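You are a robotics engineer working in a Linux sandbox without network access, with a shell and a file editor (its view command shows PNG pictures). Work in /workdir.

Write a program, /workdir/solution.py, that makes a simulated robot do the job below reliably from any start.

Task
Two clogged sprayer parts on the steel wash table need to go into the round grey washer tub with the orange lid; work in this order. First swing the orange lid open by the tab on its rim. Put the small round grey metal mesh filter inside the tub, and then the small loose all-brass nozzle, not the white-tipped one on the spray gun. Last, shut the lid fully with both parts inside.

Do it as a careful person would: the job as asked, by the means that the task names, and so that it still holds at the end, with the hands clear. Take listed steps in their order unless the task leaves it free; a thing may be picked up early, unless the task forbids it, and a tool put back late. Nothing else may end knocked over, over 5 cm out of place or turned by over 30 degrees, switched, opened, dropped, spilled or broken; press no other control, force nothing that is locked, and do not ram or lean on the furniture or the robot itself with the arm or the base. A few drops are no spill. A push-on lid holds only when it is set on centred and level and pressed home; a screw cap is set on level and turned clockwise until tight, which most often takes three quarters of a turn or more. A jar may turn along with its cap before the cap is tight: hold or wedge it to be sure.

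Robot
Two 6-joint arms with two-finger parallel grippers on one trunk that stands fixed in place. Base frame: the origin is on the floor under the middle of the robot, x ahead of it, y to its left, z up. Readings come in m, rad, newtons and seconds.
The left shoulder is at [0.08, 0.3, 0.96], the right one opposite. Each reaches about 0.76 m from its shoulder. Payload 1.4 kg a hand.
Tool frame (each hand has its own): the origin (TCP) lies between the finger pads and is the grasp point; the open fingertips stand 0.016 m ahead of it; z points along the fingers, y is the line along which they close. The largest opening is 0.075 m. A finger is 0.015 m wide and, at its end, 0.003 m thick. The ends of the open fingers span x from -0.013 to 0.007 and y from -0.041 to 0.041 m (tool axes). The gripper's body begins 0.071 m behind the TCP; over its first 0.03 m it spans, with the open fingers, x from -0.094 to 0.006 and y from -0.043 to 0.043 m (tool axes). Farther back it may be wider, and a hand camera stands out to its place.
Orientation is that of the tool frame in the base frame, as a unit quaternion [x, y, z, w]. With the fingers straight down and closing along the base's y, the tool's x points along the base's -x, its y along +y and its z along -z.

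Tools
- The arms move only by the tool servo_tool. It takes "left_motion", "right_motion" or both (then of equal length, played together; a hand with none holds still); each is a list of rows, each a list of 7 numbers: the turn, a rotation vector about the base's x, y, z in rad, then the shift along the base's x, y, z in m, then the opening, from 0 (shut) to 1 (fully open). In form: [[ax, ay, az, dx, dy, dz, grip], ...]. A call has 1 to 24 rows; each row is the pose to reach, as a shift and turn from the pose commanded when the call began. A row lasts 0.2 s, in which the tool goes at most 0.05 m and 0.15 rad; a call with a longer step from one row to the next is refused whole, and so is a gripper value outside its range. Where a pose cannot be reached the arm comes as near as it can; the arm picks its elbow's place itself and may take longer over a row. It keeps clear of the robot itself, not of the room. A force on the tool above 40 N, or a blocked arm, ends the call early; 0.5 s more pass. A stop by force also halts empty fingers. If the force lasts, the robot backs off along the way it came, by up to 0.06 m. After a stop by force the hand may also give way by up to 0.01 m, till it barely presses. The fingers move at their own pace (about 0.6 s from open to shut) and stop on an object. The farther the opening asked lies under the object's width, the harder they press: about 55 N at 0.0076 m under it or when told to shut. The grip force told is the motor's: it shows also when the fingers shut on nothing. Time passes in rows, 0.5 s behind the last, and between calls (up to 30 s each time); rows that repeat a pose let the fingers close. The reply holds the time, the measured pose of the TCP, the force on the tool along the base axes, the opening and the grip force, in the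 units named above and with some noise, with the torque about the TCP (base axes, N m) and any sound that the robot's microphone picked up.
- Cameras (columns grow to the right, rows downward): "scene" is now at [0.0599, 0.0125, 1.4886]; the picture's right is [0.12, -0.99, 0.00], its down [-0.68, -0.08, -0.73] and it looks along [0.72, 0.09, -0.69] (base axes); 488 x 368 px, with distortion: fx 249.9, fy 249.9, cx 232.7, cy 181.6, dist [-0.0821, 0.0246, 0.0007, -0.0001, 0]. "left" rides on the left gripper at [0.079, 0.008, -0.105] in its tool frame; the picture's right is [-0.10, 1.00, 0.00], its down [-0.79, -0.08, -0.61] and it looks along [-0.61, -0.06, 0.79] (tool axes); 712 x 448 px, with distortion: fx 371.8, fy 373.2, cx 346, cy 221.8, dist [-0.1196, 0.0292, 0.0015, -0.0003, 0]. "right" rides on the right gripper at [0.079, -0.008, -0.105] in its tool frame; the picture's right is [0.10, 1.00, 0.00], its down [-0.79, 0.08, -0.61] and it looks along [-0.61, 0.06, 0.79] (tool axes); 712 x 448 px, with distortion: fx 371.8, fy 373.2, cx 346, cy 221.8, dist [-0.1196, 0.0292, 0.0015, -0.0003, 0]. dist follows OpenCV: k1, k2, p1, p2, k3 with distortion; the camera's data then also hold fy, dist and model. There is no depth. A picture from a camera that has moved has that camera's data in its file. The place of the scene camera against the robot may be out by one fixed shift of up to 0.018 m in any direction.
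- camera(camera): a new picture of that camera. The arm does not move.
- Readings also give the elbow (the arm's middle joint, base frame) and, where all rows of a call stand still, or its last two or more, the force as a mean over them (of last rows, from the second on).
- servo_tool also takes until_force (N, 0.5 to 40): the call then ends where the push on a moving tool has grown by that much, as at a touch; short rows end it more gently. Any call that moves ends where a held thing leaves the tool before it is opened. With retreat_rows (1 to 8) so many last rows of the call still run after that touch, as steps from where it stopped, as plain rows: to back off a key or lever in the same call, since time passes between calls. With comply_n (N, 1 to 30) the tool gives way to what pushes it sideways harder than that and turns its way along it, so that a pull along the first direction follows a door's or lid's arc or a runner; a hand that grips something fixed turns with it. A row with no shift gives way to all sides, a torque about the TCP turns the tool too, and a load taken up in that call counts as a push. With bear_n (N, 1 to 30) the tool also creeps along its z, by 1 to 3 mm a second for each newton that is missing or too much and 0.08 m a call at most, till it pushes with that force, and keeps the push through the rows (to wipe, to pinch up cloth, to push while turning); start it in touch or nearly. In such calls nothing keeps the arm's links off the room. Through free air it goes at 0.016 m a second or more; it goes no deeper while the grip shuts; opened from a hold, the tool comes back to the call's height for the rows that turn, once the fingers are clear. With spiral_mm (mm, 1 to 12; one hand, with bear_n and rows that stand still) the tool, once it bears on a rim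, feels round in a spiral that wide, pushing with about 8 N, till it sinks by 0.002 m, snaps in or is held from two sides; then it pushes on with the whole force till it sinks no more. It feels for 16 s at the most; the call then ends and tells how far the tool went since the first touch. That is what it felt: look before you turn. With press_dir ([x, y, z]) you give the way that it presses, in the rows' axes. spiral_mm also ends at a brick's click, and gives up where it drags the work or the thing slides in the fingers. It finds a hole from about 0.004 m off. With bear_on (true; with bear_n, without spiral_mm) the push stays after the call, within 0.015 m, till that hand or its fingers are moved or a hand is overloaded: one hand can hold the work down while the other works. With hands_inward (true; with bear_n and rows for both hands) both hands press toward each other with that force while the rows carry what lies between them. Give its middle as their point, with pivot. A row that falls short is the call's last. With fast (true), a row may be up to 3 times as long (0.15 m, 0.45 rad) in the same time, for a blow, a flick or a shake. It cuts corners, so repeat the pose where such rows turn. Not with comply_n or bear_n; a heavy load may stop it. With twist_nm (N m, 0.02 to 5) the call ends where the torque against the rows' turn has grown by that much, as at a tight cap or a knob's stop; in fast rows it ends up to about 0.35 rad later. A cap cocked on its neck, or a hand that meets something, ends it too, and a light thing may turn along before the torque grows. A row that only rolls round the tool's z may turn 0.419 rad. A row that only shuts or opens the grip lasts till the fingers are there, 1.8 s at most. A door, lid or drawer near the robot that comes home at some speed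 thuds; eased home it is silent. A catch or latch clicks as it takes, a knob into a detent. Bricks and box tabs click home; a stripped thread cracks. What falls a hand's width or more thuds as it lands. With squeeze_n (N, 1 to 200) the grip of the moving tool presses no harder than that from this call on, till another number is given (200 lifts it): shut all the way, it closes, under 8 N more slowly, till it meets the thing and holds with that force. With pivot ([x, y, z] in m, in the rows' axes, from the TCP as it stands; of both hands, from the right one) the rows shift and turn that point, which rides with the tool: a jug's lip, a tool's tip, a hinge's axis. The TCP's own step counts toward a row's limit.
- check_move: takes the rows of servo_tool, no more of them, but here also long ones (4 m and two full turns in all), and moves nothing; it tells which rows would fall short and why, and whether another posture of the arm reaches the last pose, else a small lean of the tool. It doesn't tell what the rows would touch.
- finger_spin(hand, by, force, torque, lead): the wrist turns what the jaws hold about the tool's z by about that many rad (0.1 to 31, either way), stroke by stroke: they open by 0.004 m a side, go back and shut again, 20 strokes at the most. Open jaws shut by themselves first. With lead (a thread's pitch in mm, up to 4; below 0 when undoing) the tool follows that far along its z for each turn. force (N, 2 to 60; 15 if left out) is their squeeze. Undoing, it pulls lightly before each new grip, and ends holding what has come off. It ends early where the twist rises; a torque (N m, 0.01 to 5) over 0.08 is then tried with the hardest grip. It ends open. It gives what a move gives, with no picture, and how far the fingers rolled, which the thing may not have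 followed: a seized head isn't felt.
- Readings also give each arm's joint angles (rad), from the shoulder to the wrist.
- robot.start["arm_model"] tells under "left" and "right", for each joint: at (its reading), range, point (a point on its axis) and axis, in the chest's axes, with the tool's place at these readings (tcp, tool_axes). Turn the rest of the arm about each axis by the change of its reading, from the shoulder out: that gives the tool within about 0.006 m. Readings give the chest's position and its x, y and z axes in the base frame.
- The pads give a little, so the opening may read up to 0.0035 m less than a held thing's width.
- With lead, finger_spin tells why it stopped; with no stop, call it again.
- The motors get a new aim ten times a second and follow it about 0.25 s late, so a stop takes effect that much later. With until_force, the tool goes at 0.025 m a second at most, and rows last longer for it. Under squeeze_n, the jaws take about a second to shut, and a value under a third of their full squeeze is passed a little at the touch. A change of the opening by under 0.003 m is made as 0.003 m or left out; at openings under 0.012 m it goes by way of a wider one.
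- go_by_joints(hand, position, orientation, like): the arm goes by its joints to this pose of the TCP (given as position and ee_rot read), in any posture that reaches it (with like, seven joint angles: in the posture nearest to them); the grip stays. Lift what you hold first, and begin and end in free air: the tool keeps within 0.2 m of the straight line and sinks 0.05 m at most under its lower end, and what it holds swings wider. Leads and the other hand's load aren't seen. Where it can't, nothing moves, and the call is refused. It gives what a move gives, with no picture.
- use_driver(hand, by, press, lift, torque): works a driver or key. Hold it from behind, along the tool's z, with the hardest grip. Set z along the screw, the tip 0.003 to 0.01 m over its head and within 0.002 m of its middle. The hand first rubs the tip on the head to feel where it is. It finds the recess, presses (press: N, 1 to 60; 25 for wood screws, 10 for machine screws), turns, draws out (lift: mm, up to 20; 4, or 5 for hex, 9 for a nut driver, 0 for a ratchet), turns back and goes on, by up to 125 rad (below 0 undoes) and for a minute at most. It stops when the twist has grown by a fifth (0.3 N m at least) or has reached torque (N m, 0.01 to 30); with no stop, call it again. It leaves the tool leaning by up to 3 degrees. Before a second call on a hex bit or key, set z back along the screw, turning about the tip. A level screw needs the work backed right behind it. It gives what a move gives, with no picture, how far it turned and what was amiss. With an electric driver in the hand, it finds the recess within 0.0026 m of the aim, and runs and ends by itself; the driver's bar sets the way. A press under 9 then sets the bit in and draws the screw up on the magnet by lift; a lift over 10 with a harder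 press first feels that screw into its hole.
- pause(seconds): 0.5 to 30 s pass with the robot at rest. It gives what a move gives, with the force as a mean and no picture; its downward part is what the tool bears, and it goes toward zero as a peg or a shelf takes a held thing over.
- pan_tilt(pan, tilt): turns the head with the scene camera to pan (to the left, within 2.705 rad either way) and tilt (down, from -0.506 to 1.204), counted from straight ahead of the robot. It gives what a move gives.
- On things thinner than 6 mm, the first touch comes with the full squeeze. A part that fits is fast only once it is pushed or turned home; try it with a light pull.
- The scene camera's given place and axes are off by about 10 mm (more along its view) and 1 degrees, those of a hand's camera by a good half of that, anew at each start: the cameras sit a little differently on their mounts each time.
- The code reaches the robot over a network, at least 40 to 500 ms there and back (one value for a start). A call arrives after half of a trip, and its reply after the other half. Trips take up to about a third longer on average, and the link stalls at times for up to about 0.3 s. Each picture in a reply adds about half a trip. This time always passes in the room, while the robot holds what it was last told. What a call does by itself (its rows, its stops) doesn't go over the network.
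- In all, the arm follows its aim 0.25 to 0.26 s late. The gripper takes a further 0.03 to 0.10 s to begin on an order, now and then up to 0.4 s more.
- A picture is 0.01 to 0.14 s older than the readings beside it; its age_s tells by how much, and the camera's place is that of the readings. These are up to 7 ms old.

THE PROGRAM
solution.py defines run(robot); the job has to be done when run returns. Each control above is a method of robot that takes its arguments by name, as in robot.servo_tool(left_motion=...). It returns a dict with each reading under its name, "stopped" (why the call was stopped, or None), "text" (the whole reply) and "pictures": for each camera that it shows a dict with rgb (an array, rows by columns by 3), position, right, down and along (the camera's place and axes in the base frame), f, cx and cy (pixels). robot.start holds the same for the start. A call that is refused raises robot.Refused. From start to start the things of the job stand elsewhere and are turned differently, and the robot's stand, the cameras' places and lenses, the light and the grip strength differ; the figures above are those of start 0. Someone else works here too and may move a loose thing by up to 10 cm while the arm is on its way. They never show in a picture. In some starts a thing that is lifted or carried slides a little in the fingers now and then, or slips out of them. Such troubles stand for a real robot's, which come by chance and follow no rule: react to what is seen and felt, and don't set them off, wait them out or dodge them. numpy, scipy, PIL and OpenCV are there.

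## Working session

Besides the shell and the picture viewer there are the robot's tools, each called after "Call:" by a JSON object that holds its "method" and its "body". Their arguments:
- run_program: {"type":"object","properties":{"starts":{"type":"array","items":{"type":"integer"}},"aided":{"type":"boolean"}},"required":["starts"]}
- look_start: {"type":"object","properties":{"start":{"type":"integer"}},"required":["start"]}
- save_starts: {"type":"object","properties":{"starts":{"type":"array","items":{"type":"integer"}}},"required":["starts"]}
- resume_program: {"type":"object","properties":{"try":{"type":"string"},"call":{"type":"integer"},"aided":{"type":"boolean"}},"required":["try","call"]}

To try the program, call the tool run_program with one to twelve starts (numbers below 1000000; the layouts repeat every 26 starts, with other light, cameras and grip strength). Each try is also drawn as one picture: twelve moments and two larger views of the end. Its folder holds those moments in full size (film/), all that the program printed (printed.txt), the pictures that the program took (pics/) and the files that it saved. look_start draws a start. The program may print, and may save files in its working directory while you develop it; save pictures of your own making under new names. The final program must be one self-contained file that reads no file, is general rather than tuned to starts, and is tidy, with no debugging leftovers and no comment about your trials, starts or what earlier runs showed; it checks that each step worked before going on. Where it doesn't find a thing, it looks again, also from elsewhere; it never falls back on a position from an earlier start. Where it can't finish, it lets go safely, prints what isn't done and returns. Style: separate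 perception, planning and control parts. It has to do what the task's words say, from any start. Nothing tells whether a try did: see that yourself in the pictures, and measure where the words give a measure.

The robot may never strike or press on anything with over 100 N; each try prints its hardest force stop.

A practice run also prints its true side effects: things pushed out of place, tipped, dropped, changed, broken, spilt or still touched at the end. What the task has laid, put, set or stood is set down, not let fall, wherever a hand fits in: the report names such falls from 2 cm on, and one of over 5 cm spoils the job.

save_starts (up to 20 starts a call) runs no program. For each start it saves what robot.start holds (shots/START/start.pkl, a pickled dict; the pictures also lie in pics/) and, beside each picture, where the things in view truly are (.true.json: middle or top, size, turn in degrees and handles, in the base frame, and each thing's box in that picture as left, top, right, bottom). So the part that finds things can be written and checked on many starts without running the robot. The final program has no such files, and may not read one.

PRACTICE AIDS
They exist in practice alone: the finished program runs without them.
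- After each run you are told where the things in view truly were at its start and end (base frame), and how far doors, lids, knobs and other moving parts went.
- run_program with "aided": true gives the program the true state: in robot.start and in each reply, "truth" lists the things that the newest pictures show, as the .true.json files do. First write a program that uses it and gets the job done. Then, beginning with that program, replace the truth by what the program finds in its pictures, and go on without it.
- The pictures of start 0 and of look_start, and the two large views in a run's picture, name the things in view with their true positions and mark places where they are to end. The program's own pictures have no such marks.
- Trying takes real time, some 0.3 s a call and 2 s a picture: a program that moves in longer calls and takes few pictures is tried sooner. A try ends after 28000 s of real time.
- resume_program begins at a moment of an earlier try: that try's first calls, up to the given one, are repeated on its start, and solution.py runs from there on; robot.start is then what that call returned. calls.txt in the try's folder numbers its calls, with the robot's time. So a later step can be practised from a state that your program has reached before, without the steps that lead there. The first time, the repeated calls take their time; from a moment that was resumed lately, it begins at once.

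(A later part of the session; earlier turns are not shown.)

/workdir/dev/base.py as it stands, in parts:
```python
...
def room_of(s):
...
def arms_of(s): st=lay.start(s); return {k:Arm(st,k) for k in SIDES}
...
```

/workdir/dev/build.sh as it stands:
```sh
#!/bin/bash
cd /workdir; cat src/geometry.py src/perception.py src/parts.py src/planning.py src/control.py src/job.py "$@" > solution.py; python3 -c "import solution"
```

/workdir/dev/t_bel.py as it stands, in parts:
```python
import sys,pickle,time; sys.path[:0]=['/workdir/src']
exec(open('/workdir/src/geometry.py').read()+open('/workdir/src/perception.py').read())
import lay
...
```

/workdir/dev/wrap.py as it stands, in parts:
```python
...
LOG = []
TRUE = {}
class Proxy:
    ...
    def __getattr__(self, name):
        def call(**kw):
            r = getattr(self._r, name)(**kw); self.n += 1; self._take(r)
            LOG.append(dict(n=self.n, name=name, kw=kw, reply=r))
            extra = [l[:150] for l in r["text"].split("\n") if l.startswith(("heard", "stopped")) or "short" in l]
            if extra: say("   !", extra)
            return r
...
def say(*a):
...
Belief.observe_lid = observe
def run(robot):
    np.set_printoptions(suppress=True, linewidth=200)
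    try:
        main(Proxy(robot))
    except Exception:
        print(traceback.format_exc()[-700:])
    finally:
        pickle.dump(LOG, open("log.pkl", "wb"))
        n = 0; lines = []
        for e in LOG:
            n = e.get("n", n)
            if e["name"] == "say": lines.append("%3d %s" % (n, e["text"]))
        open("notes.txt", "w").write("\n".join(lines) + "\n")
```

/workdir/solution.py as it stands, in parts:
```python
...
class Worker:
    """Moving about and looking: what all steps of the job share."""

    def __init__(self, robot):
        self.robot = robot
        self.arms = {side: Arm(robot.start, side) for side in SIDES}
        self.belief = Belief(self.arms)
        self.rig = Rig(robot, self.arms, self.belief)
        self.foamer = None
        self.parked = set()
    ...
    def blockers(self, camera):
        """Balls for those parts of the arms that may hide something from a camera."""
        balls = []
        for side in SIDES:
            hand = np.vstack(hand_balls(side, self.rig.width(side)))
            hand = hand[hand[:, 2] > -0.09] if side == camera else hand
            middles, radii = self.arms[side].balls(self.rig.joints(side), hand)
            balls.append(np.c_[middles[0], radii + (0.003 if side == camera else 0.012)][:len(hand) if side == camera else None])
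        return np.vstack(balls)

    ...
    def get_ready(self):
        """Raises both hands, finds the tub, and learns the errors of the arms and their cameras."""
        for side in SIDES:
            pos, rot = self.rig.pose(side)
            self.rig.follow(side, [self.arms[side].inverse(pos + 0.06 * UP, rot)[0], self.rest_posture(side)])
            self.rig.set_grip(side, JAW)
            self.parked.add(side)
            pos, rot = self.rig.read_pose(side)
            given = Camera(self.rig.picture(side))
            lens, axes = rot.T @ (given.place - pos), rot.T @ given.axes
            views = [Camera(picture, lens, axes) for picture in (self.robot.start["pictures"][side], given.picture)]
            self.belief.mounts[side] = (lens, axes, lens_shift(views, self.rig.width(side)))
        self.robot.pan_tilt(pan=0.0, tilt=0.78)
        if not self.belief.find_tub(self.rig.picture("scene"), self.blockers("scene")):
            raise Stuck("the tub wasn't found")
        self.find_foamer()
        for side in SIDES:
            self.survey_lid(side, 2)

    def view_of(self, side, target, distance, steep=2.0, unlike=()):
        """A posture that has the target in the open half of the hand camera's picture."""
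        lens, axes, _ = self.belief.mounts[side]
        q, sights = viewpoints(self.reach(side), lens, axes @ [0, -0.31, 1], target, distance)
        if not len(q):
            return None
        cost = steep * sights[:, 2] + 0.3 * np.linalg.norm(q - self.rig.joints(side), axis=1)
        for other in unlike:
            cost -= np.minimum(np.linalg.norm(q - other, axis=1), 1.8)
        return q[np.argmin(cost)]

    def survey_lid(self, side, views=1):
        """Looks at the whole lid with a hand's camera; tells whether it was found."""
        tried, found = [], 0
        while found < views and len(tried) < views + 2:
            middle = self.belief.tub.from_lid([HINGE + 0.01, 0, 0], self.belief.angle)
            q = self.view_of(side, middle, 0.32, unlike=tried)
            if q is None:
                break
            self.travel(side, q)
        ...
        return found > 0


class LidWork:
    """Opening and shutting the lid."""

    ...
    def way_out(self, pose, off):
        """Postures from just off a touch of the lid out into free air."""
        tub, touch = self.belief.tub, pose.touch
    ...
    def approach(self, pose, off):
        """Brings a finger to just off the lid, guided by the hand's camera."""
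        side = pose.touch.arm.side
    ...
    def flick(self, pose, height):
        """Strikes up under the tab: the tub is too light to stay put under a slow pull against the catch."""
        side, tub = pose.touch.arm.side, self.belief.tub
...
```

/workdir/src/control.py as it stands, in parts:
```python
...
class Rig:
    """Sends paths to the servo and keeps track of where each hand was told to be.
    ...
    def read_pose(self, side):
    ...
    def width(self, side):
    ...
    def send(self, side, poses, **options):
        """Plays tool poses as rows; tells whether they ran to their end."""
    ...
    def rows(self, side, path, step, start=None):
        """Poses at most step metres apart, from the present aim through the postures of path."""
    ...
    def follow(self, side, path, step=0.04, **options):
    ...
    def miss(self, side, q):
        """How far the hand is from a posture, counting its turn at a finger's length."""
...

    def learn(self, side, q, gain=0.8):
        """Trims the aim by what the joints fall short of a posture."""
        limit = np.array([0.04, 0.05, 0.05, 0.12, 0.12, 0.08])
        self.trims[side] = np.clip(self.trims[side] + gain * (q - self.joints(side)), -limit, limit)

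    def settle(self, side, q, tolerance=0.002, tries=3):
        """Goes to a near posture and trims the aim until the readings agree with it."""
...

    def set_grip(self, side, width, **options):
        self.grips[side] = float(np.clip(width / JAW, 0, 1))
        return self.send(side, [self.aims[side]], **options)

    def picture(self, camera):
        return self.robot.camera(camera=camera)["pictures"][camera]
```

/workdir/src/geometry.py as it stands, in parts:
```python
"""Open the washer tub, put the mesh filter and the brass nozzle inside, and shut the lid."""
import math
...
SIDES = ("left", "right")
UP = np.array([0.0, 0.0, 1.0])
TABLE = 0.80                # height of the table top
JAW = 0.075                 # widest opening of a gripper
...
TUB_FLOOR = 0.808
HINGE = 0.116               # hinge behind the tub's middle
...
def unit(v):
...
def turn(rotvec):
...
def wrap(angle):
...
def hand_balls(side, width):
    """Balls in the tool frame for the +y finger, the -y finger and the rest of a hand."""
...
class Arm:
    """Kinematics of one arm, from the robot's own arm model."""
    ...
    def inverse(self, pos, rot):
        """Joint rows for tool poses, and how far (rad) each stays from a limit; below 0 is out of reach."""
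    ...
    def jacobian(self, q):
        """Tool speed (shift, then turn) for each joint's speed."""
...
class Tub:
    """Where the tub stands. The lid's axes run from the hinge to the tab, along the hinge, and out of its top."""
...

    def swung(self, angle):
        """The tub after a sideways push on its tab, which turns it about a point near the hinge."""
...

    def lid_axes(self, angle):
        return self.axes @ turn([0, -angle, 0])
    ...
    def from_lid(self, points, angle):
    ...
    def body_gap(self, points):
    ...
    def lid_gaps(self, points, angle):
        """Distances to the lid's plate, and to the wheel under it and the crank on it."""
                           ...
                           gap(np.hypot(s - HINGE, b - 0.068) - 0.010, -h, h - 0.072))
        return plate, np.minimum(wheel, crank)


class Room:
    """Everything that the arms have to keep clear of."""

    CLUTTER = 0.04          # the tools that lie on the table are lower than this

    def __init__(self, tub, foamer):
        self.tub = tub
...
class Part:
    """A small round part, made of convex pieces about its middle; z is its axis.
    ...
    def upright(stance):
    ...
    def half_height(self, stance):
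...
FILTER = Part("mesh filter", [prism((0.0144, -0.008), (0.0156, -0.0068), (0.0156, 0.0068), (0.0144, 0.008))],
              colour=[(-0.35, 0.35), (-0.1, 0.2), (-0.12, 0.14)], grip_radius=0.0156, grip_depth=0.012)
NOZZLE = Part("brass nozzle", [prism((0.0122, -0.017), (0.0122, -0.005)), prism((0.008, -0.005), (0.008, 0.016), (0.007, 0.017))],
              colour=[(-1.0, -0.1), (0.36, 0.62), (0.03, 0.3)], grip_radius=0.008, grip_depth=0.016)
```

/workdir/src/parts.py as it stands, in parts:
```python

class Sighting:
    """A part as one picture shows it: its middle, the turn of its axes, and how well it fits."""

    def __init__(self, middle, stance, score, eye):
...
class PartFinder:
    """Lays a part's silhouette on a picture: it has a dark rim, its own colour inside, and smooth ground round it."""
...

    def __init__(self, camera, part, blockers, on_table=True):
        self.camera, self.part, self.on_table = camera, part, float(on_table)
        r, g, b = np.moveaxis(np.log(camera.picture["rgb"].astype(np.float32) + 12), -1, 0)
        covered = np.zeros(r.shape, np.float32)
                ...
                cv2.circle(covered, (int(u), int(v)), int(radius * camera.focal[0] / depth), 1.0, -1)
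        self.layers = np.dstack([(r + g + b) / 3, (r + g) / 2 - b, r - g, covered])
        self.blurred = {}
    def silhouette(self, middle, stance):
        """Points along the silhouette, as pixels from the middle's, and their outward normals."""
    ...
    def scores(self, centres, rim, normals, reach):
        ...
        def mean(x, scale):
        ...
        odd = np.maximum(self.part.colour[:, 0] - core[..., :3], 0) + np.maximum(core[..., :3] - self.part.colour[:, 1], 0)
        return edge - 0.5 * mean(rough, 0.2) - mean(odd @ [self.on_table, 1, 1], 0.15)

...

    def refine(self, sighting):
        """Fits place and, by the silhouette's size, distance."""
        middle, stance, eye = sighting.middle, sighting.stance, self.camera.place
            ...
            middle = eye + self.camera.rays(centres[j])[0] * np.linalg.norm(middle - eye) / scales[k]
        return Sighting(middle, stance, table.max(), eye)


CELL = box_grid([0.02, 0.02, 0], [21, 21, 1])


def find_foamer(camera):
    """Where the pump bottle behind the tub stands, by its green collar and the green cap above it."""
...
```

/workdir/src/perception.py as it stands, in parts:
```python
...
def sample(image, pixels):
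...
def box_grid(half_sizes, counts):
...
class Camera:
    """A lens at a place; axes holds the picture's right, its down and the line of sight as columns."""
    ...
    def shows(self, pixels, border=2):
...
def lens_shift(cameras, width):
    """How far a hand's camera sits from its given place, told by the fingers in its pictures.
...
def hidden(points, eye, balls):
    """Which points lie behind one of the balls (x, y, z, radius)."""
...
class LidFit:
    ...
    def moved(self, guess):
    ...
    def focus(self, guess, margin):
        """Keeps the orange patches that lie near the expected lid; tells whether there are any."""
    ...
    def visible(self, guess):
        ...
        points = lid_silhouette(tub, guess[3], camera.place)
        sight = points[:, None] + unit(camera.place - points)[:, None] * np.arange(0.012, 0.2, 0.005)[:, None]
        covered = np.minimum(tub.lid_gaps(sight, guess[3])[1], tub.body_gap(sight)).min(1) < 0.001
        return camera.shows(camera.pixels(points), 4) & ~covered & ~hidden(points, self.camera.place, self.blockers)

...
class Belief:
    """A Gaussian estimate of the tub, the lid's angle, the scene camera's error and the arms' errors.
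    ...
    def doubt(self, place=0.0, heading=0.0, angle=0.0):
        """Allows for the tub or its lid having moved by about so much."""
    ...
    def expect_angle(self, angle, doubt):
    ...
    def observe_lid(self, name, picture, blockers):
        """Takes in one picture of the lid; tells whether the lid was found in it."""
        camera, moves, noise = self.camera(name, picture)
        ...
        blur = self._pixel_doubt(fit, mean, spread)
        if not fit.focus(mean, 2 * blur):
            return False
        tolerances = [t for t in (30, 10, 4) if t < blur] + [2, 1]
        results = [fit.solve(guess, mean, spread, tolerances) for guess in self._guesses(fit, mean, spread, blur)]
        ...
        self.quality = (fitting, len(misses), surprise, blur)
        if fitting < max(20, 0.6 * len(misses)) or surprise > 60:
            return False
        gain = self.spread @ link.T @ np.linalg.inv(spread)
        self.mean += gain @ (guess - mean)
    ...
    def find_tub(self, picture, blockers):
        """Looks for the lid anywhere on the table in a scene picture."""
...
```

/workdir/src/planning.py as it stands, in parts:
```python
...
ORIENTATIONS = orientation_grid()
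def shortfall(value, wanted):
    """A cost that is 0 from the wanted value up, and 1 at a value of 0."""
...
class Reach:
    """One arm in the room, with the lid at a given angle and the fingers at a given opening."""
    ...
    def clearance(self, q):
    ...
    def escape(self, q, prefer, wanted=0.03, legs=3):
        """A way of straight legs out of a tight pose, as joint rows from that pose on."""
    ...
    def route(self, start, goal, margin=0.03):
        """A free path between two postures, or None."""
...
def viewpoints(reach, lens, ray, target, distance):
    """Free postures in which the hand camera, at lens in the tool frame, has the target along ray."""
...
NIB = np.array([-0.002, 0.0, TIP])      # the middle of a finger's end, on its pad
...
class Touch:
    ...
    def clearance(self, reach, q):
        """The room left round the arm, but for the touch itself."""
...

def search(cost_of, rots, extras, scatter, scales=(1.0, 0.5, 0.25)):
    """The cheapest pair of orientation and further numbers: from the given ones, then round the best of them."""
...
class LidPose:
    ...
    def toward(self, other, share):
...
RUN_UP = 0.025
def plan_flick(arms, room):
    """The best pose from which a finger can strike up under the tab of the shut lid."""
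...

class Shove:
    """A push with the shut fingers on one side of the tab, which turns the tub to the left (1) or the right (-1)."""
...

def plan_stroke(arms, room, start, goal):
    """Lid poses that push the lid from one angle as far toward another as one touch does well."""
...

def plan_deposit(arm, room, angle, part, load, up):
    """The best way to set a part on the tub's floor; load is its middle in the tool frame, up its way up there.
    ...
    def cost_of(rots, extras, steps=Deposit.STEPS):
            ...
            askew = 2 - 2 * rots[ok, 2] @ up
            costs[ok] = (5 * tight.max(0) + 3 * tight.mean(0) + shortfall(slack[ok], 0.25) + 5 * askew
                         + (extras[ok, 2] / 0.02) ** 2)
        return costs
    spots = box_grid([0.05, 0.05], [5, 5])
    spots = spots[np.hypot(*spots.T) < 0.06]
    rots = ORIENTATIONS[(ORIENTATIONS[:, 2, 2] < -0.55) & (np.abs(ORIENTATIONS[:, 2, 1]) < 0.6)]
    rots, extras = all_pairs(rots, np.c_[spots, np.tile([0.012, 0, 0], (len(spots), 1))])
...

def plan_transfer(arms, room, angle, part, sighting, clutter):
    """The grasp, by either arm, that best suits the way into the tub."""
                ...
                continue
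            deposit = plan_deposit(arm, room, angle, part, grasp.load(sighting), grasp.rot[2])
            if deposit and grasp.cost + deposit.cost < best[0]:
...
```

```bash
cd /workdir && python3 - <<'EOF'
p='src/geometry.py'; s=open(p).read()
a=s.index("    def swung("); b=s.index("    def lid_axes(")
s=s[:a]+s[b:]
s=s.replace('''        return plate, np.minimum(wheel, crank)
''','''        return plate, np.minimum(wheel, crank)

    def hides(self, points, eye, angle, plate=True):
        """Which points lie behind the tub or its lid."""
        sight = points[:, None] + unit(eye - points)[:, None] * np.arange(0.012, 0.45 if plate else 0.2, 0.005)[:, None]
        gaps = [self.body_gap(sight), *self.lid_gaps(sight, angle)[0 if plate else 1:]]
        before_eye = np.linalg.norm(sight - points[:, None], axis=2) < np.linalg.norm(eye - points, axis=1)[:, None]
        return np.any((np.minimum.reduce(gaps) < 0.001) & before_eye, 1)
''')
open(p,'w').write(s)

p='src/perception.py'; s=open(p).read()
s=s.replace('''        sight = points[:, None] + unit(camera.place - points)[:, None] * np.arange(0.012, 0.2, 0.005)[:, None]
        covered = np.minimum(tub.lid_gaps(sight, guess[3])[1], tub.body_gap(sight)).min(1) < 0.001
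''','''        covered = tub.hides(points, camera.place, guess[3], plate=False)
''')
s=s.replace('''        """Takes in one picture of the lid; tells whether the lid was found in it."""''','''        """Takes in one picture; tells whether the lid is where it was expected, or None if too little of it shows."""''')
s=s.replace('''        if not fit.focus(mean, 2 * blur):
            return False
''','''        if fit.visible(mean).sum() < 20 and blur < 30:
            return None
        if not fit.focus(mean, 2 * blur):
            return False
''')
s=s.replace('''        if fitting < max(20, 0.6 * len(misses)) or surprise > 60:
            return False
''','''        if fitting < 0.6 * len(misses) or surprise > 60:
            return False
        if fitting < 20:
            return None
''')
open(p,'w').write(s)

p='src/parts.py'; s=open(p).read()
s=s.replace('''    def __init__(self, camera, part, blockers, on_table=True):
        self.camera, self.part, self.on_table = camera, part, float(on_table)
''','''    def __init__(self, camera, part, blockers, floor):
        self.camera, self.part, self.floor = camera, part, floor
''')
s=s.replace("odd @ [self.on_table, 1, 1]","odd @ [self.floor == TABLE, 1, 1]")
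s=s.replace('''        self.layers = np.dstack(''','''        covered = cv2.morphologyEx(covered, cv2.MORPH_CLOSE, np.ones((11, 11), np.uint8))
        self.layers = np.dstack(''')
a=s.index("    def search("); b=s.index("    def refine(")
s=s[:a]+'''    def search(self, cells, stances, hides, count=3):
        """The best sightings in square cells of the floor, leaving out the places that hides tells are hidden."""
        found = []
        for stance in stances:
            middles = np.c_[cells, np.full(len(cells), self.floor + self.part.half_height(stance))]
            for middle in middles[self.camera.shows(self.camera.pixels(middles), -30)]:
                size = self.size(middle)
                if 2.5 < size < 80:
                    spots = middle + CELL_SPOTS
                    scores = self.scores(self.camera.pixels(spots), *self.silhouette(middle, stance), max(1.3, 0.2 * size))
                    found.append(Sighting(spots[np.argmax(scores)], stance, scores.max(), self.camera.place))
        found = sorted(found, key=lambda sighting: -sighting.score)[:20 * count]
        found = [s for s in found if not hides(s.middle[None], self.camera.place)[0]][:3 * count]
        best = sorted(map(self.refine, found), key=lambda sighting: -sighting.score)
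        return [s for k, s in enumerate(best) if all(np.linalg.norm(s.middle - o.middle) > 0.025 for o in best[:k])][:count]

'''+s[b:]
s=s.replace('''        """Fits place and, by the silhouette's size, distance."""''','''        """Fits the place in the picture, and weighs the distance told by size against that told by the floor."""''')
s=s.replace('''        return Sighting(middle, stance, table.max(), eye)


CELL = box_grid([0.02, 0.02, 0], [21, 21, 1])
''','''        ray, by_size = unit(middle - eye), np.linalg.norm(middle - eye)
        by_floor = (self.floor + self.part.half_height(stance) - eye[2]) / min(ray[2], -0.05)
        distance = np.average([by_size, by_floor], weights=[(size / 0.7 / by_size) ** 2, (ray[2] / 0.004) ** 2])
        self.debug = (by_size, by_floor)
        s = Sighting(eye + distance * ray, stance, table.max(), eye)
        s.debug = self.debug
        return s

    def clutter(self, sighting):
        """Places near a part where the picture shows sharp edges, which the bare steel has not."""
        layers = cv2.GaussianBlur(self.layers, (0, 0), 1.5)
        sharp = np.abs(layers - cv2.GaussianBlur(layers, (0, 0), 4))[..., :2].max(2) > 0.045
        places = sighting.middle * [1, 1, 0] + box_grid([0.08, 0.08, 0], [54, 54, 1]) + (self.floor + 0.01) * UP
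        pixels = self.camera.pixels(places)
        apart = np.linalg.norm(pixels - self.camera.pixels(sighting.middle), axis=1) / self.size(sighting.middle)
        covered = sample(cv2.dilate(layers[..., 3], np.ones((17, 17), np.uint8)), pixels) > 0.05
        return places[self.camera.shows(pixels) & (sample(sharp.astype(float), pixels) > 0.5) & ~covered & (apart > 2)]


def cells_round(middle, radius):
    """Middles of the search cells that cover a disc."""
    count = int(radius / CELL + 0.5)
    cells = box_grid([count * CELL] * 2, [2 * count + 1] * 2)
    return cells[np.hypot(*cells.T) < radius + CELL / 2] + middle[:2]


def find_table_edge(camera):
    """How far ahead the table begins: the last line across the picture that is sharp all along."""
    light = cv2.GaussianBlur(np.log(camera.picture["rgb"].astype(np.float32).mean(2) + 12), (0, 0), 0.8)
    ahead = np.arange(0.22, 0.55, 0.002)
    x, y = np.meshgrid(ahead, np.linspace(-0.4, 0.4, 81), indexing="ij")
    profile = sample(light, camera.pixels(np.stack([x, y, 0 * x + TABLE], -1)))
    step = np.median(profile[3:] - profile[:-3], 1)
    return float(ahead[np.nonzero(step >= 0.6 * step.max())[0][-1]])
''')
s=s.replace('''

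class Sighting:''','''

CELL = 0.04
CELL_SPOTS = box_grid([CELL / 2, CELL / 2, 0], [21, 21, 1])


class Sighting:''',1)
s=s.replace("        self.debug = (by_size, by_floor)\n","").replace("s.debug = self.debug","s.debug = (by_size, by_floor)")
open(p,'w').write(s)

p='src/planning.py'; s=open(p).read()
a=s.index("class Shove:"); b=s.index("def plan_stroke(")
s=s[:a]+'''class BlockGrip:
    """A pinch across the hinge block, by which the tub can be drawn over the table."""

    def __init__(self, arm, lean, mirrored):
        self.arm = arm
        self.rot = turn([0, -lean, 0]) @ np.diag([1.0, -1.0, -1.0] if mirrored else [-1.0, 1.0, -1.0])

    def joints(self, tub, off=0.0, slack=False):
        rot = tub.axes @ self.rot
        pos = tub.middle + tub.axes @ [-0.1105, 0, 0.896] - rot @ (NIB + off * UP)
        return self.arm.inverse(pos, rot)[int(slack)]


def plan_drag(arms, room, home, edge):
    """Where to draw the tub, not far from home, so that its tab can be got at; and the grip to do it with."""
    pull = np.clip(home.middle[0] - edge - 0.108, 0.0, 0.033)
    goals = []
    for swing in np.radians([0, -3, 3, -6, 6, -9, 9, -13, 13]):
        goal = Tub(home.middle[0] - pull, home.middle[1], home.heading + swing)
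        penalty = 0.6 * (swing / 0.1) ** 2
        if goals and penalty + 0.7 > min(cost for cost, _ in goals):
            continue
        flick = plan_flick(arms, Room(goal, room.foamer))
        goals.append((penalty + (flick.cost if flick else 20.0), goal))
    goal = min(goals, key=lambda option: option[0])[1]

    def cost_of(grip):
        slack = min(grip.joints(tub, off, slack=True) for tub in (room.tub, goal) for off in (0.0, 0.04))
        reach = Reach(grip.arm, room, 0.0, JAW)
        gaps = np.minimum(*reach.gaps(grip.joints(room.tub)))[0]
        gaps[reach.ends[0]] += 0.012
        return 4 * shortfall(gaps.min(), 0.018) + 2 * shortfall(slack, 0.3) if slack > 0.05 else np.inf
    grip = min((BlockGrip(arm, lean, mirrored) for arm in arms.values() for lean in np.arange(0.5, 1.5, 0.08)
                for mirrored in (False, True)), key=cost_of)
    return goal, (grip if cost_of(grip) < 3 else None)


'''+s[b:]
s=s.replace("def plan_deposit(arm, room, angle, part, load, up):","def plan_deposit(arm, room, angle, part, load, up, taken=()):")
s=s.replace('''                         + (extras[ok, 2] / 0.02) ** 2)
''','''                         + (extras[ok, 2] / 0.02) ** 2)
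        for place in taken:
            costs += 12 * shortfall(np.linalg.norm(extras[:, :2] + tub.middle[:2] - place[:2], axis=1), 0.055)
''').replace("5 * askew","3 * askew").replace("np.abs(ORIENTATIONS[:, 2, 1]) < 0.6","np.abs(ORIENTATIONS[:, 2, 1]) < 0.7")
s=s.replace("def plan_transfer(arms, room, angle, part, sighting, clutter):","def plan_transfer(arms, room, angle, part, sighting, clutter, taken):").replace("grasp.load(sighting), grasp.rot[2])","grasp.load(sighting), grasp.rot[2], taken)")
open(p,'w').write(s)

p='src/control.py'; s=open(p).read()
s=s.replace('''    def learn(self, side, q, gain=0.8):
        """Trims the aim by what the joints fall short of a posture."""
        limit = np.array([0.04, 0.05, 0.05, 0.12, 0.12, 0.08])
''','''    def learn(self, side, q, gain=0.8, effort=1.0):
        """Trims the aim by what the joints fall short of a posture; effort bounds how hard that can press."""
        limit = effort * np.array([0.04, 0.05, 0.05, 0.12, 0.12, 0.08])
''')
s=s.replace('''    def set_grip(self, side, width, **options):
        self.grips[side] = float(np.clip(width / JAW, 0, 1))
        return self.send(side, [self.aims[side]], **options)
''','''    def set_grip(self, side, width, squeeze=30):
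        self.grips[side] = float(np.clip(width / JAW, 0, 1))
        self.send(side, [self.aims[side]], squeeze_n=squeeze)
''')
open(p,'w').write(s)
EOF
cat > src/job.py <<'EOF'


# ---------------------------------------------------------------------------
# The job
# ---------------------------------------------------------------------------

class Setback(Exception):
    """A step went wrong; a fresh look and another try may mend it."""


class Worker:
    """Moving about and looking: what all steps of the job share."""

    def __init__(self, robot):
        self.robot = robot
        self.arms = {side: Arm(robot.start, side) for side in SIDES}
        self.belief = Belief(self.arms)
        self.rig = Rig(robot, self.arms, self.belief)
        self.foamer = self.edge = None
        self.parked = set()
        self.loads = {}

    @property
    def room(self):
        return Room(self.belief.tub, self.foamer)

    def reach(self, side, width=None, bare=None):
        return Reach(self.arms[side], self.room, self.belief.angle, self.rig.width(side) if width is None else width,
                     self.loads.get(side), bare)

    def rest_posture(self, side):
        out = 1 if side == "left" else -1
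        rot = turn(UP * out * 0.27) @ turn([0, -0.9, 0]) @ np.diag([-1.0, 1.0, -1.0])
        return self.arms[side].inverse(np.array([0.42, out * 0.40, 1.10]), rot)[0]

    def move(self, side, path, step=0.04):
        if not self.rig.follow(side, path, step):
            raise Setback("the %s arm was stopped: %s" % (side, self.rig.reading["stopped"]))

    def fly(self, side, goal):
        """Takes a hand out of any tight place, and through free air to a posture."""
        self.withdraw(side)
        path = self.reach(side).route(self.rig.joints(side), goal)
        if path is None:
            raise Setback("there is no free way for the %s arm" % side)
        self.parked.discard(side)
        self.rig.trims[side] = np.zeros(6)
        self.move(side, path[1:])

    def travel(self, side, goal):
        self.park("left" if side == "right" else "right")
        self.fly(side, goal)

    def park(self, side):
        if side not in self.parked:
            self.fly(side, self.rest_posture(side))
            self.parked.add(side)

    def withdraw(self, side):
        reach, q = self.reach(side), self.rig.joints(side)
        if reach.clearance(q)[0] < 0.012:
            self.move(side, reach.escape(q, 0.5 * UP - self.rig.pose(side)[1][:, 2])[1:], 0.015)

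    def blockers(self, camera):
        """Balls for those parts of the arms that may hide something from a camera."""
        balls = []
        for side in SIDES:
            hand = np.vstack(hand_balls(side, self.rig.width(side)))
            own = side == camera
            middles, radii = self.arms[side].balls(self.rig.joints(side), hand)
            shown = np.nonzero(hand[:, 2] > -0.09)[0] if own else slice(None)
            balls.append(np.c_[middles[0], radii + (0.003 if own else 0.012)][shown])
        return np.vstack(balls)

    def snapshot(self, camera):
        return self.belief.camera(camera, self.rig.picture(camera))[0]

    def see_lid(self, camera):
        return self.belief.observe_lid(camera, self.rig.picture(camera), self.blockers(camera))

    def confirm_lid(self, side):
        """Makes sure, by a hand's camera or else by the head's, that the tub hasn't been moved."""
        if not self.see_lid(side) and self.see_lid("scene") is False:
            raise Setback("the lid is not where it was")

    def raise_hands(self):
        """Lifts both hands, and learns from the fingers in their pictures how the cameras are mounted."""
        for side in SIDES:
            pos, rot = self.rig.pose(side)
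            self.rig.follow(side, [self.arms[side].inverse(pos + 0.06 * UP, rot)[0], self.rest_posture(side)])
            self.parked.add(side)
            pos, rot = self.rig.read_pose(side)
            given = Camera(self.rig.picture(side))
            lens, axes = rot.T @ (given.place - pos), rot.T @ given.axes
            views = [Camera(picture, lens, axes) for picture in (self.robot.start["pictures"][side], given.picture)]
            self.belief.mounts[side] = (lens, axes, lens_shift(views, self.rig.width(side)))

    def get_ready(self):
        """Finds the tub and the things round it, and learns the errors of the arms and the cameras."""
        self.raise_hands()
        for pan, tilt in ((0.0, 0.78), (0.3, 0.7), (-0.3, 0.7), (0.0, 0.95)):
            self.robot.pan_tilt(pan=pan, tilt=tilt)
            picture = self.rig.picture("scene")
            if self.belief.find_tub(picture, self.blockers("scene")) and self.see_furniture(picture):
                break
        else:
            raise Setback("the tub and the pump bottle behind it weren't found")
        for side in SIDES:
            self.survey_lid(side, 2)
        self.see_furniture(picture)

    def see_furniture(self, picture):
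        camera = self.belief.camera("scene", picture)[0]
        foamer = find_foamer(camera)
        if foamer is not None:
            self.foamer, self.edge = foamer, find_table_edge(camera)
        return foamer is not None

    def regroup(self):
        """Clears the view and finds the tub anew."""
        for side in SIDES:
            self.park(side)
        self.belief.doubt(place=0.003, heading=0.02, angle=0.03)
        if self.see_lid("scene"):
            return
        self.belief.expect_angle(self.belief.angle, 0.5)
        if not self.belief.find_tub(self.rig.picture("scene"), self.blockers("scene")):
            if not any(self.survey_lid(side) for side in SIDES):
                raise Setback("the tub wasn't found")

    def view_of(self, side, target, distance, steep=2.0, unlike=()):
        """A posture that has the target in the open half of the hand camera's picture."""
        lens, axes, _ = self.belief.mounts[side]
        q, sights = viewpoints(self.reach(side), lens, axes @ [0, -0.31, 1], target, distance)
        if not len(q):
            return None
        cost = steep * sights[:, 2] + 0.3 * np.linalg.norm(q - self.rig.joints(side), axis=1)
        cost += 5 * self.belief.tub.hides(np.tile(target, (len(q), 1)), target - distance * sights, self.belief.angle)
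        for other in unlike:
            cost -= np.minimum(np.linalg.norm(q - other, axis=1), 1.8)
        return q[np.argmin(cost)]

    def survey_lid(self, side, views=1):
        """Looks at the whole lid with a hand's camera; tells whether it was found."""
        tried, found = [], 0
        while found < views and len(tried) < views + 2:
            middle = self.belief.tub.from_lid([HINGE + 0.01, 0, 0], self.belief.angle)
            q = self.view_of(side, middle, 0.32, unlike=tried)
            if q is None:
                break
            self.travel(side, q)
            tried.append(q)
            found += bool(self.see_lid(side))
        return found > 0


class LidWork:
    """Opening and shutting the lid."""

    AJAR = math.radians(2.5)

    def __init__(self, worker):
        self.worker, self.rig, self.belief = worker, worker.rig, worker.belief
        self.home = None
        self.drags = 0

    def open(self):
        if self.belief.angle < 0.05:
            self.unlatch()
        for _ in range(4):
            wide = math.radians(90 + 2.5 * math.cos(self.belief.tub.heading))
            if self.belief.angle > wide - 0.06:
                return
            poses = self.plan(wide)
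            self.leave(poses[-1], self.stroke(poses))
        raise Setback("the lid opened only %.0f degrees" % math.degrees(self.belief.angle))

    def shut(self):
        self.rig.clicks = 0
        for _ in range(4):
            poses = self.plan(self.AJAR)
            unloaded = self.stroke(poses)
            if poses[-1].angle < self.AJAR + 0.01:
                self.press(poses[-1])
            self.leave(poses[-1], unloaded)
            if self.rig.clicks and self.belief.angle < 0.06:
                return
        raise Setback("the lid's catch didn't click")

    def plan(self, goal):
        start = self.belief.angle if goal > self.AJAR else max(self.belief.angle, self.AJAR + 0.05)
        poses = plan_stroke(self.worker.arms, self.worker.room, start, goal)
        if not poses:
            raise Setback("no finger can get at the lid")
        return poses

    def unlatch(self):
        pose = plan_flick(self.worker.arms, self.worker.room)
        while (pose is None or pose.cost > 2.2) and self.drags < 2 and self.drag():
            pose = plan_flick(self.worker.arms, self.worker.room)
        if pose is None:
            raise Setback("no finger can get under the tab")
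        self.approach(pose, RUN_UP)
        for height in (0.06, 0.075, 0.09, 0.11, 0.13):
            self.flick(pose, height)
            if self.belief.angle > 0.05:
                return
        raise Setback("the lid's catch didn't let go")

    def drag(self):
        """Draws the tub a little nearer by its hinge block; tells whether there was a way to."""
        worker, rig = self.worker, self.rig
        self.home = self.home or self.belief.tub
        goal, grip = plan_drag(worker.arms, worker.room, self.home, worker.edge)
        if grip is None:
            return False
        side = grip.arm.side
        rig.set_grip(side, JAW)
        worker.travel(side, grip.joints(self.belief.tub, 0.05))
        worker.confirm_lid(side)
        self.drags += 1
        start = self.belief.tub
        for off in (0.05, 0.02, 0.0):
            rig.settle(side, grip.joints(start, off))
        unloaded = rig.trims[side].copy()
        rig.set_grip(side, 0.0, squeeze=200)
        if rig.width(side) > 0.05:
            first, last = grip.joints(start), grip.joints(goal)
            for share in (0.25, 0.5, 0.75) + (1.0,) * 6:
                q = first + share * (last - first)
                if not rig.follow(side, [q], 0.008) or rig.miss(side, last) < 0.004:
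                    break
                rig.learn(side, q, 0.7, effort=2.5)
            rig.trims[side] = unloaded
            rig.follow(side, [rig.joints(side)], 0.015)
        rig.set_grip(side, JAW)
        self.belief.mean[:3] = np.r_[goal.middle[:2], goal.heading]
        self.belief.doubt(place=0.02, heading=0.12)
        pos, rot = rig.pose(side)
        worker.move(side, [grip.arm.inverse(pos - 0.05 * rot[:, 2], rot)[0]], 0.015)
        worker.see_lid("scene")
        worker.regroup()
        return True

    def way_out(self, pose, off):
        """Postures from just off a touch of the lid out into free air."""
        tub, touch = self.belief.tub, pose.touch
        away = 0.3 * touch.face * tub.lid_axes(pose.angle)[:, 2] + 0.4 * UP - pose.pose(tub)[1][:, 2]
        return self.worker.reach(touch.arm.side, touch.width).escape(pose.joints(tub, off), away)

    def approach(self, pose, off):
        """Brings a finger to just off the lid, guided by the hand's camera."""
        side = pose.touch.arm.side
        self.worker.withdraw(side)
        self.rig.set_grip(side, pose.touch.width)
        self.worker.travel(side, self.way_out(pose, off)[-1])
        self.worker.confirm_lid(side)
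        way = self.way_out(pose, off)
        self.rig.settle(side, way[-1], 0.003)
        self.worker.move(side, way[-2::-1], 0.012)
        self.worker.confirm_lid(side)
        self.rig.settle(side, pose.joints(self.belief.tub, off))

    def flick(self, pose, height):
        """Strikes up under the tab: the tub is too light to stay put under a slow pull against the catch."""
        side, tub = pose.touch.arm.side, self.belief.tub
        self.rig.settle(side, pose.joints(tub, RUN_UP))
        pos, rot = self.rig.aims[side]
        self.rig.send(side, [(pos + height * UP - 0.1 * height * tub.axes[:, 0], rot)], fast=True)
        self.rig.follow(side, [pose.joints(tub, RUN_UP)], 0.015)
        self.belief.doubt(place=0.004, heading=0.03)
        self.belief.expect_angle(0.05, 0.15)
        if not any([self.worker.see_lid("scene"), self.worker.see_lid(side)]):
            raise Setback("the lid was lost from sight")

    def stroke(self, poses):
        """Pushes the lid along its arc, making up for what the soft arm gives way; returns the arm's trim unloaded."""
        side = poses[0].touch.arm.side
        self.approach(poses[0], 0.012)
        unloaded = self.rig.trims[side].copy()
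        tub = self.belief.tub
        for a, b in zip(poses, poses[1:]):
            path = [a.toward(b, share).joints(tub) for share in (0.33, 0.67, 1.0)]
            if not self.rig.follow(side, path, 0.012):
                break
            self.rig.learn(side, path[-1], 0.6)
        return unloaded

    def press(self, pose):
        """Presses the lid home in short pushes, each a little harder, till the catch clicks."""
        rig, arm = self.rig, pose.touch.arm
        q = rig.joints(arm.side)
        nib = rig.pose(arm.side)[1] @ pose.touch.nib
        give = arm.jacobian(q).T @ np.r_[-UP, np.cross(nib, -UP)] / arm.STIFFNESS
        for force in (10, 15, 20, 25, 30):
            if rig.clicks:
                break
            down = rig.rows(arm.side, [q + force * give], 0.03)
            rig.send(arm.side, down + [down[-1]] * 2 + rig.rows(arm.side, [q], 0.04, down[-1]))

    def leave(self, pose, unloaded):
        side = pose.touch.arm.side
        self.belief.expect_angle(pose.angle, 0.12)
        self.belief.doubt(place=0.004, heading=0.03)
        self.rig.trims[side] = unloaded
        self.rig.follow(side, self.way_out(pose, 0.012), 0.012)
        self.worker.see_lid(side)
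        self.worker.regroup()


class PartWork:
    """Taking one part from the table to the tub's floor."""

    SURE = 0.5

    def __init__(self, worker, part, taken):
        self.worker, self.rig, self.belief = worker, worker.rig, worker.belief
        self.part, self.taken = part, taken
        self.grasp = None           # while the part is held
        self.last_place = None
        self.finder = None

    def put(self):
        if not self.holding():
            sighting = self.locate()
            if not self.inside(sighting.middle):
                self.pick(sighting)
        if self.holding():
            sighting = self.deposit()
        self.taken.append(self.belief.tub.axes.T @ (sighting.middle - self.belief.tub.middle))

    def holding(self):
        """Whether the part is still between the fingers."""
        side = self.grasp and self.grasp.arm.side
        if side and self.rig.width(side) < 0.008:
            self.last_place = self.rig.pose(side)[0]
            self.let_go(JAW)
        return self.grasp is not None

    def let_go(self, width):
        side, self.grasp = self.grasp.arm.side, None
        self.worker.loads.pop(side, None)
        self.rig.set_grip(side, width)

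    def inside(self, place):
        return np.linalg.norm((place - self.belief.tub.middle)[..., :2], axis=-1) < 0.1

    def taken_places(self):
        return [self.belief.tub.middle + self.belief.tub.axes @ place for place in self.taken]

    def look(self, camera, middle, radius, stances=None, floor=TABLE):
        """Sightings of the part in a new picture, within a radius of a place; the best comes first."""
        tub, angle = self.belief.tub, self.belief.angle
        self.finder = PartFinder(self.worker.snapshot(camera), self.part, self.worker.blockers(camera), floor)
        cells = cells_round(middle, radius)
        if floor == TABLE:
            cells = cells[~self.inside(np.c_[cells, 0 * cells[:, 0]]) & (cells[:, 0] > self.worker.edge - CELL / 2)]

        def search(stances):
            return self.finder.search(cells, stances, lambda points, eye: tub.hides(points, eye, angle))
        found = search(stances or self.part.stances[:1])
        if not stances and camera != "scene" and not (found and found[0].score > self.SURE + 0.12):
            lying = search(self.part.stances[1:])
            if lying and not (found and found[0].score > lying[0].score - 0.04):
                found = lying
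        return found

    def sure(self, found):
        return found[0] if found and found[0].score > self.SURE else None

    def inspect(self, place, unlike=()):
        """Looks for the part round a place on the table, or in the tub, with the nearer hand's camera."""
        floor = TUB_FLOOR if self.inside(place) else TABLE
        middle = self.belief.tub.middle if floor == TUB_FLOOR else place
        for side in sorted(SIDES, key=lambda side: np.linalg.norm(self.worker.arms[side].points[0] - place)):
            self.rig.set_grip(side, JAW)
            q = self.worker.view_of(side, np.r_[place[:2], floor + 0.01], 0.27, steep=3.0)
            if q is not None:
                self.worker.travel(side, q)
                return self.sure(self.look(side, middle, 0.075 if floor == TUB_FLOOR else 0.16, floor=floor))
        return None

    def likely_places(self):
        """Where to look, in order: where the part last was, where the head sees its like, then all over."""
        if self.last_place is not None:
            yield self.last_place
        for side in SIDES:
            self.worker.park(side)
        yield from (s.middle for s in self.look("scene", np.array([0.45, 0.0]), 0.55) if s.score > 0.3)
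        tub = self.belief.tub
        yield from (tub.middle + tub.axes @ [0.03, b, 0] for b in (-0.04, 0.04))
        yield from (np.array([self.worker.edge + x, y, 0]) for y in (-0.17, -0.34, 0.17, 0.34, -0.5, 0.5) for x in (0.07, 0.24))

    def locate(self):
        for place in self.likely_places():
            sighting = self.inspect(place)
            if sighting:
                self.last_place = sighting.middle
                return sighting
        raise Setback("the %s wasn't found" % self.part.name)

    def pick(self, sighting):
        worker, rig = self.worker, self.rig
        grasp = plan_transfer(worker.arms, worker.room, self.belief.angle, self.part, sighting,
                              self.finder.clutter(sighting), self.taken_places())
        if grasp is None:
            raise Setback("the %s is out of reach" % self.part.name)
        side = grasp.arm.side
        rig.set_grip(side, JAW)
        worker.travel(side, grasp.joints(sighting, grasp.HOVER))
        sighting = self.follow_up(side, sighting, 0.025)
        rig.set_grip(side, grasp.width)
        rig.settle(side, grasp.joints(sighting, grasp.HOVER), 0.004)
        rig.settle(side, grasp.joints(sighting, 0.022))
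        sighting = self.follow_up(side, sighting, 0.012)
        rig.settle(side, grasp.joints(sighting, 0.022), 0.003)
        rig.settle(side, grasp.joints(sighting), 0.0015)
        rig.set_grip(side, 0.0)
        self.grasp = grasp
        worker.loads[side] = np.r_[grasp.load(sighting), self.part.radius]
        rig.follow(side, [grasp.joints(sighting, grasp.HOVER)], 0.012)
        if not self.holding():
            raise Setback("the %s slid out of the fingers" % self.part.name)

    def follow_up(self, side, sighting, tolerance):
        """Sees the part again from nearer; it must still be about where it was."""
        found = self.look(side, sighting.middle, 0.02, [sighting.stance])
        if not found or found[0].score < self.SURE - 0.1 or np.linalg.norm(found[0].middle - sighting.middle) > tolerance:
            raise Setback("the %s is not where it was" % self.part.name)
        return found[0]

    def deposit(self):
        """Sets the held part on the tub's floor, and returns a sighting of it there."""
        worker, rig, side = self.worker, self.rig, self.grasp.arm.side
        load = worker.loads[side][:3]
        deposit = plan_deposit(self.grasp.arm, worker.room, self.belief.angle, self.part, load, self.grasp.rot[2],
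                               self.taken_places())
        if deposit is None:
            raise Setback("the hand doesn't fit into the tub")
        way = deposit.STEPS[::-1]
        try:
            worker.travel(side, deposit.joints(self.belief.tub, way[0]))
            worker.confirm_lid(side)
            tub = self.belief.tub
            rig.settle(side, deposit.joints(tub, way[0]), 0.003)
            for lift in way[1:]:
                worker.move(side, [deposit.joints(tub, lift)], 0.012)
                rig.learn(side, deposit.joints(tub, lift), 0.6)
            rig.settle(side, deposit.joints(tub), 0.004, 1)
        finally:
            held = self.holding()
        pos, rot = rig.pose(side)
        self.last_place = pos + rot @ load
        low = self.last_place[2] - self.part.height / 2 - TUB_FLOOR < 0.042
        if held and low:
            self.let_go(rig.width(side) + 0.013)
        rig.follow(side, [deposit.joints(tub, lift) for lift in deposit.STEPS[1:]], 0.012)
        if self.holding():
            raise Setback("the hand didn't get down into the tub")
        rig.set_grip(side, JAW)
        return self.sure(self.look(side, tub.middle, 0.075, floor=TUB_FLOOR)) or self.found_inside()

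    def found_inside(self):
        sighting = self.locate()
        if not self.inside(sighting.middle):
            raise Setback("the %s lies outside the tub" % self.part.name)
        return sighting


def persist(worker, step, tries):
    """Carries out a step, and after a setback looks again and repeats it. Returns the last trouble, if it failed."""
    trouble = None
    for _ in range(tries):
        try:
            if trouble:
                worker.regroup()
            step()
            return None
        except (Setback, worker.robot.Refused) as setback:
            trouble = str(setback)
    return trouble


def run(robot):
    worker = Worker(robot)
    lid, taken = LidWork(worker), []
    parts = [PartWork(worker, part, taken) for part in (FILTER, NOZZLE)]
    steps = [("find the tub", worker.get_ready, 1), ("open the lid", lid.open, 4),
             *(("put the %s into the tub" % work.part.name, work.put, 7) for work in parts), ("shut the lid", lid.shut, 3)]
    for done, (_, step, tries) in enumerate(steps):
        trouble = persist(worker, step, tries)
        if trouble:
            print("Not done: %s (%s)." % ("; ".join(name for name, _, _ in steps[done:]), trouble))
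            return
    print("Done: both parts are in the tub and the lid is shut.")
EOF
python3 - <<'EOF'
p='/workdir/src/geometry.py'; s=open(p).read()
s=s.replace("np.linalg.norm(eye - points, axis=1)[:, None]","np.linalg.norm(eye - points, axis=1)[:, None]")
open(p,'w').write(s)
p='/workdir/dev/wrap.py'; s=open(p).read()
a=s.index("def run(robot):")
s=s[:a]+'''NAME = {FILTER: "foam cannon mesh filter", NOZZLE: "clogged brass nozzle"}
def spy(owner, name, text):
    old = owner[name] if isinstance(owner, dict) else getattr(owner, name)
    def new(*a, **k):
        t = time.process_time(); r = old(*a, **k); line = text(r, *a, **k)
        if line: say(name, line, "(%.0fs)" % (time.process_time() - t))
        return r
    if isinstance(owner, dict): owner[name] = new
    else: setattr(owner, name, new)
mm = lambda v: np.round(np.array(v) * 1000, 1)
def _look(r, self, camera, middle, radius, stances=None, floor=TABLE):
    t = TRUE.get(NAME[self.part]); F = self.finder
    LOG.append(dict(name="part", cam=camera, picture=F.camera.picture, place=F.camera.place, axes=F.camera.axes, part=self.part.name, floor=floor, middle=middle, radius=radius,
                    blockers=self.worker.blockers(camera), belief=self.belief.mean.copy(), true=t, found=[(s.middle, s.stance, s.score) for s in r]))
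    return "%s %s " % (self.part.name[0], camera) + " | ".join("%.2f%s %s" % (s.score, "" if Part.upright(s.stance) else "L", s.middle.round(3)) for s in r[:3 if camera == "scene" else 1]) + (
        " next %.2f" % r[1].score if len(r) > 1 else "") + (" size/floor %s" % mm(r[0].debug) if r else "") + (" err %s tilt %s" % (mm(r[0].middle - t["centre"]), t["tilt"]) if r and t and NAME[self.part] in TRUE["fresh"] else "")
spy(PartWork, "look", _look)
G = globals()
spy(G, "plan_drag", lambda r, *a: "goal %s %.1f from %s %.1f grip %s" % (r[0].middle.round(3), r[0].heading * 57.3, a[2].middle.round(3), a[2].heading * 57.3, r[1] and (r[1].arm.side, r[1].rot[2].round(2))))
spy(G, "plan_stroke", lambda P, *a: P and "%s%d cost %.1f %.0f>%.0f" % (P[0].touch.arm.side, P[0].touch.finger, P[-1].cost, P[0].angle * 57.3, P[-1].angle * 57.3))
spy(G, "plan_transfer", lambda g, *a: g and "%s cost %.1f up %s y %s clutter %d" % (g.arm.side, g.cost, g.rot[2].round(2), g.rot[:, 1].round(2), len(a[5])))
def _dep(d, *a):
    if d and "plan_transfer" not in "".join(traceback.format_stack()): return "cost %.1f fall %.0f up %s way %s" % (d.cost, d.fall * 1000, d.rot[2].round(2), d.way.round(2))
spy(G, "plan_deposit", _dep)
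spy(LidWork, "flick", lambda r, self, pose, h: "%s cost %.1f height %.3f" % (pose.touch.arm.side, pose.cost, h))
spy(Rig, "set_grip", lambda r, self, side, width, **k: width < 0.05 and "%s %.3f -> %.4f tip z %.4f" % (side, width, self.width(side), (self.pose(side)[0] + self.pose(side)[1] @ NIB)[2]))
spy(Rig, "settle", lambda r, *a, **k: r > 0.004 and "miss %.1f" % (r * 1000))
spy(Rig, "learn", lambda r, self, side, q, gain=0.8, effort=1.0: effort > 1 and "miss %.1f trim %s" % (self.miss(side, q) * 1000, self.trims[side].round(3)))
spy(Worker, "see_furniture", lambda r, self, p: "foamer %s edge %.3f" % (self.foamer.round(3), self.edge) + (" err %s" % mm(self.foamer - np.array(TRUE["forty degree nozzle"]["centre"][:2]) - [0.23, 0.185]) if "forty degree nozzle" in TRUE else ""))
def _setback(self, *a): Exception.__init__(self, *a); say("SETBACK", *a); print("setback:", *a)
Setback.__init__ = _setback
main = run
'''+s[a:]
s=s.replace('''def run(robot):
    np.set''','''def run(robot):
    np.set''').replace('extra = [l[:150] for l in r["text"].split("\\n") if l.startswith(("heard", "stopped")) or "short" in l]','extra = [l[:150] for l in r["text"].split("\\n") if l.startswith(("heard", "stopped")) or "short" in l] + ([r["stopped"]] if r.get("stopped") else [])')
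open(p,'w').write(s)
EOF
cat > dev/t_edge.py <<'EOF'
from base import *
for s in range(26):
    print(s,round(find_table_edge(Camera(lay.start(s)['pictures']['scene']))-room_of(s).foamer[0],3),end='; ')
for s in (2,4,8,12,19):
    room=room_of(s); t=time.time(); g,grip=plan_drag(arms_of(s),room,room.tub,room.foamer[0]-0.45); print('\n',s,(g.middle-room.tub.middle).round(3),round(g.heading*57.3),grip and (grip.arm.side,grip.rot[2].round(2)),round(time.time()-t),end='')
EOF
dev/build.sh dev/wrap.py && cd dev && python3 t_edge.py
```

```text
0 -0.46; 1 -0.44; 2 -0.426; 3 -0.45; 4 -0.452; 5 -0.454; 6 -0.444; 7 -0.436; 8 -0.434; 9 -0.446; 10 -0.46; 11 -0.464; 12 -0.46; 13 -0.468; 14 -0.46; 15 -0.442; 16 -0.428; 17 -0.456; 18 -0.444; 19 -0.446; 20 -0.46; 21 -0.428; 22 -0.458; 23 -0.442; 24 -0.442; 25 -0.444; 
 2 [-0.033  0.     0.   ] -3 ('left', array([-0.48,  0.  , -0.88])) 1
 4 [-0.033  0.     0.   ] 4 ('right', array([-0.61,  0.  , -0.79])) 2
 8 [-0.015  0.     0.   ] -4 ('left', array([-0.87,  0.  , -0.49])) 2
 12 [-0.016  0.     0.   ] 3 ('right', array([-0.48,  0.  , -0.88])) 1
 19 [-0.033  0.     0.   ] -10 ('left', array([-0.55,  0.  , -0.84])) 2
```

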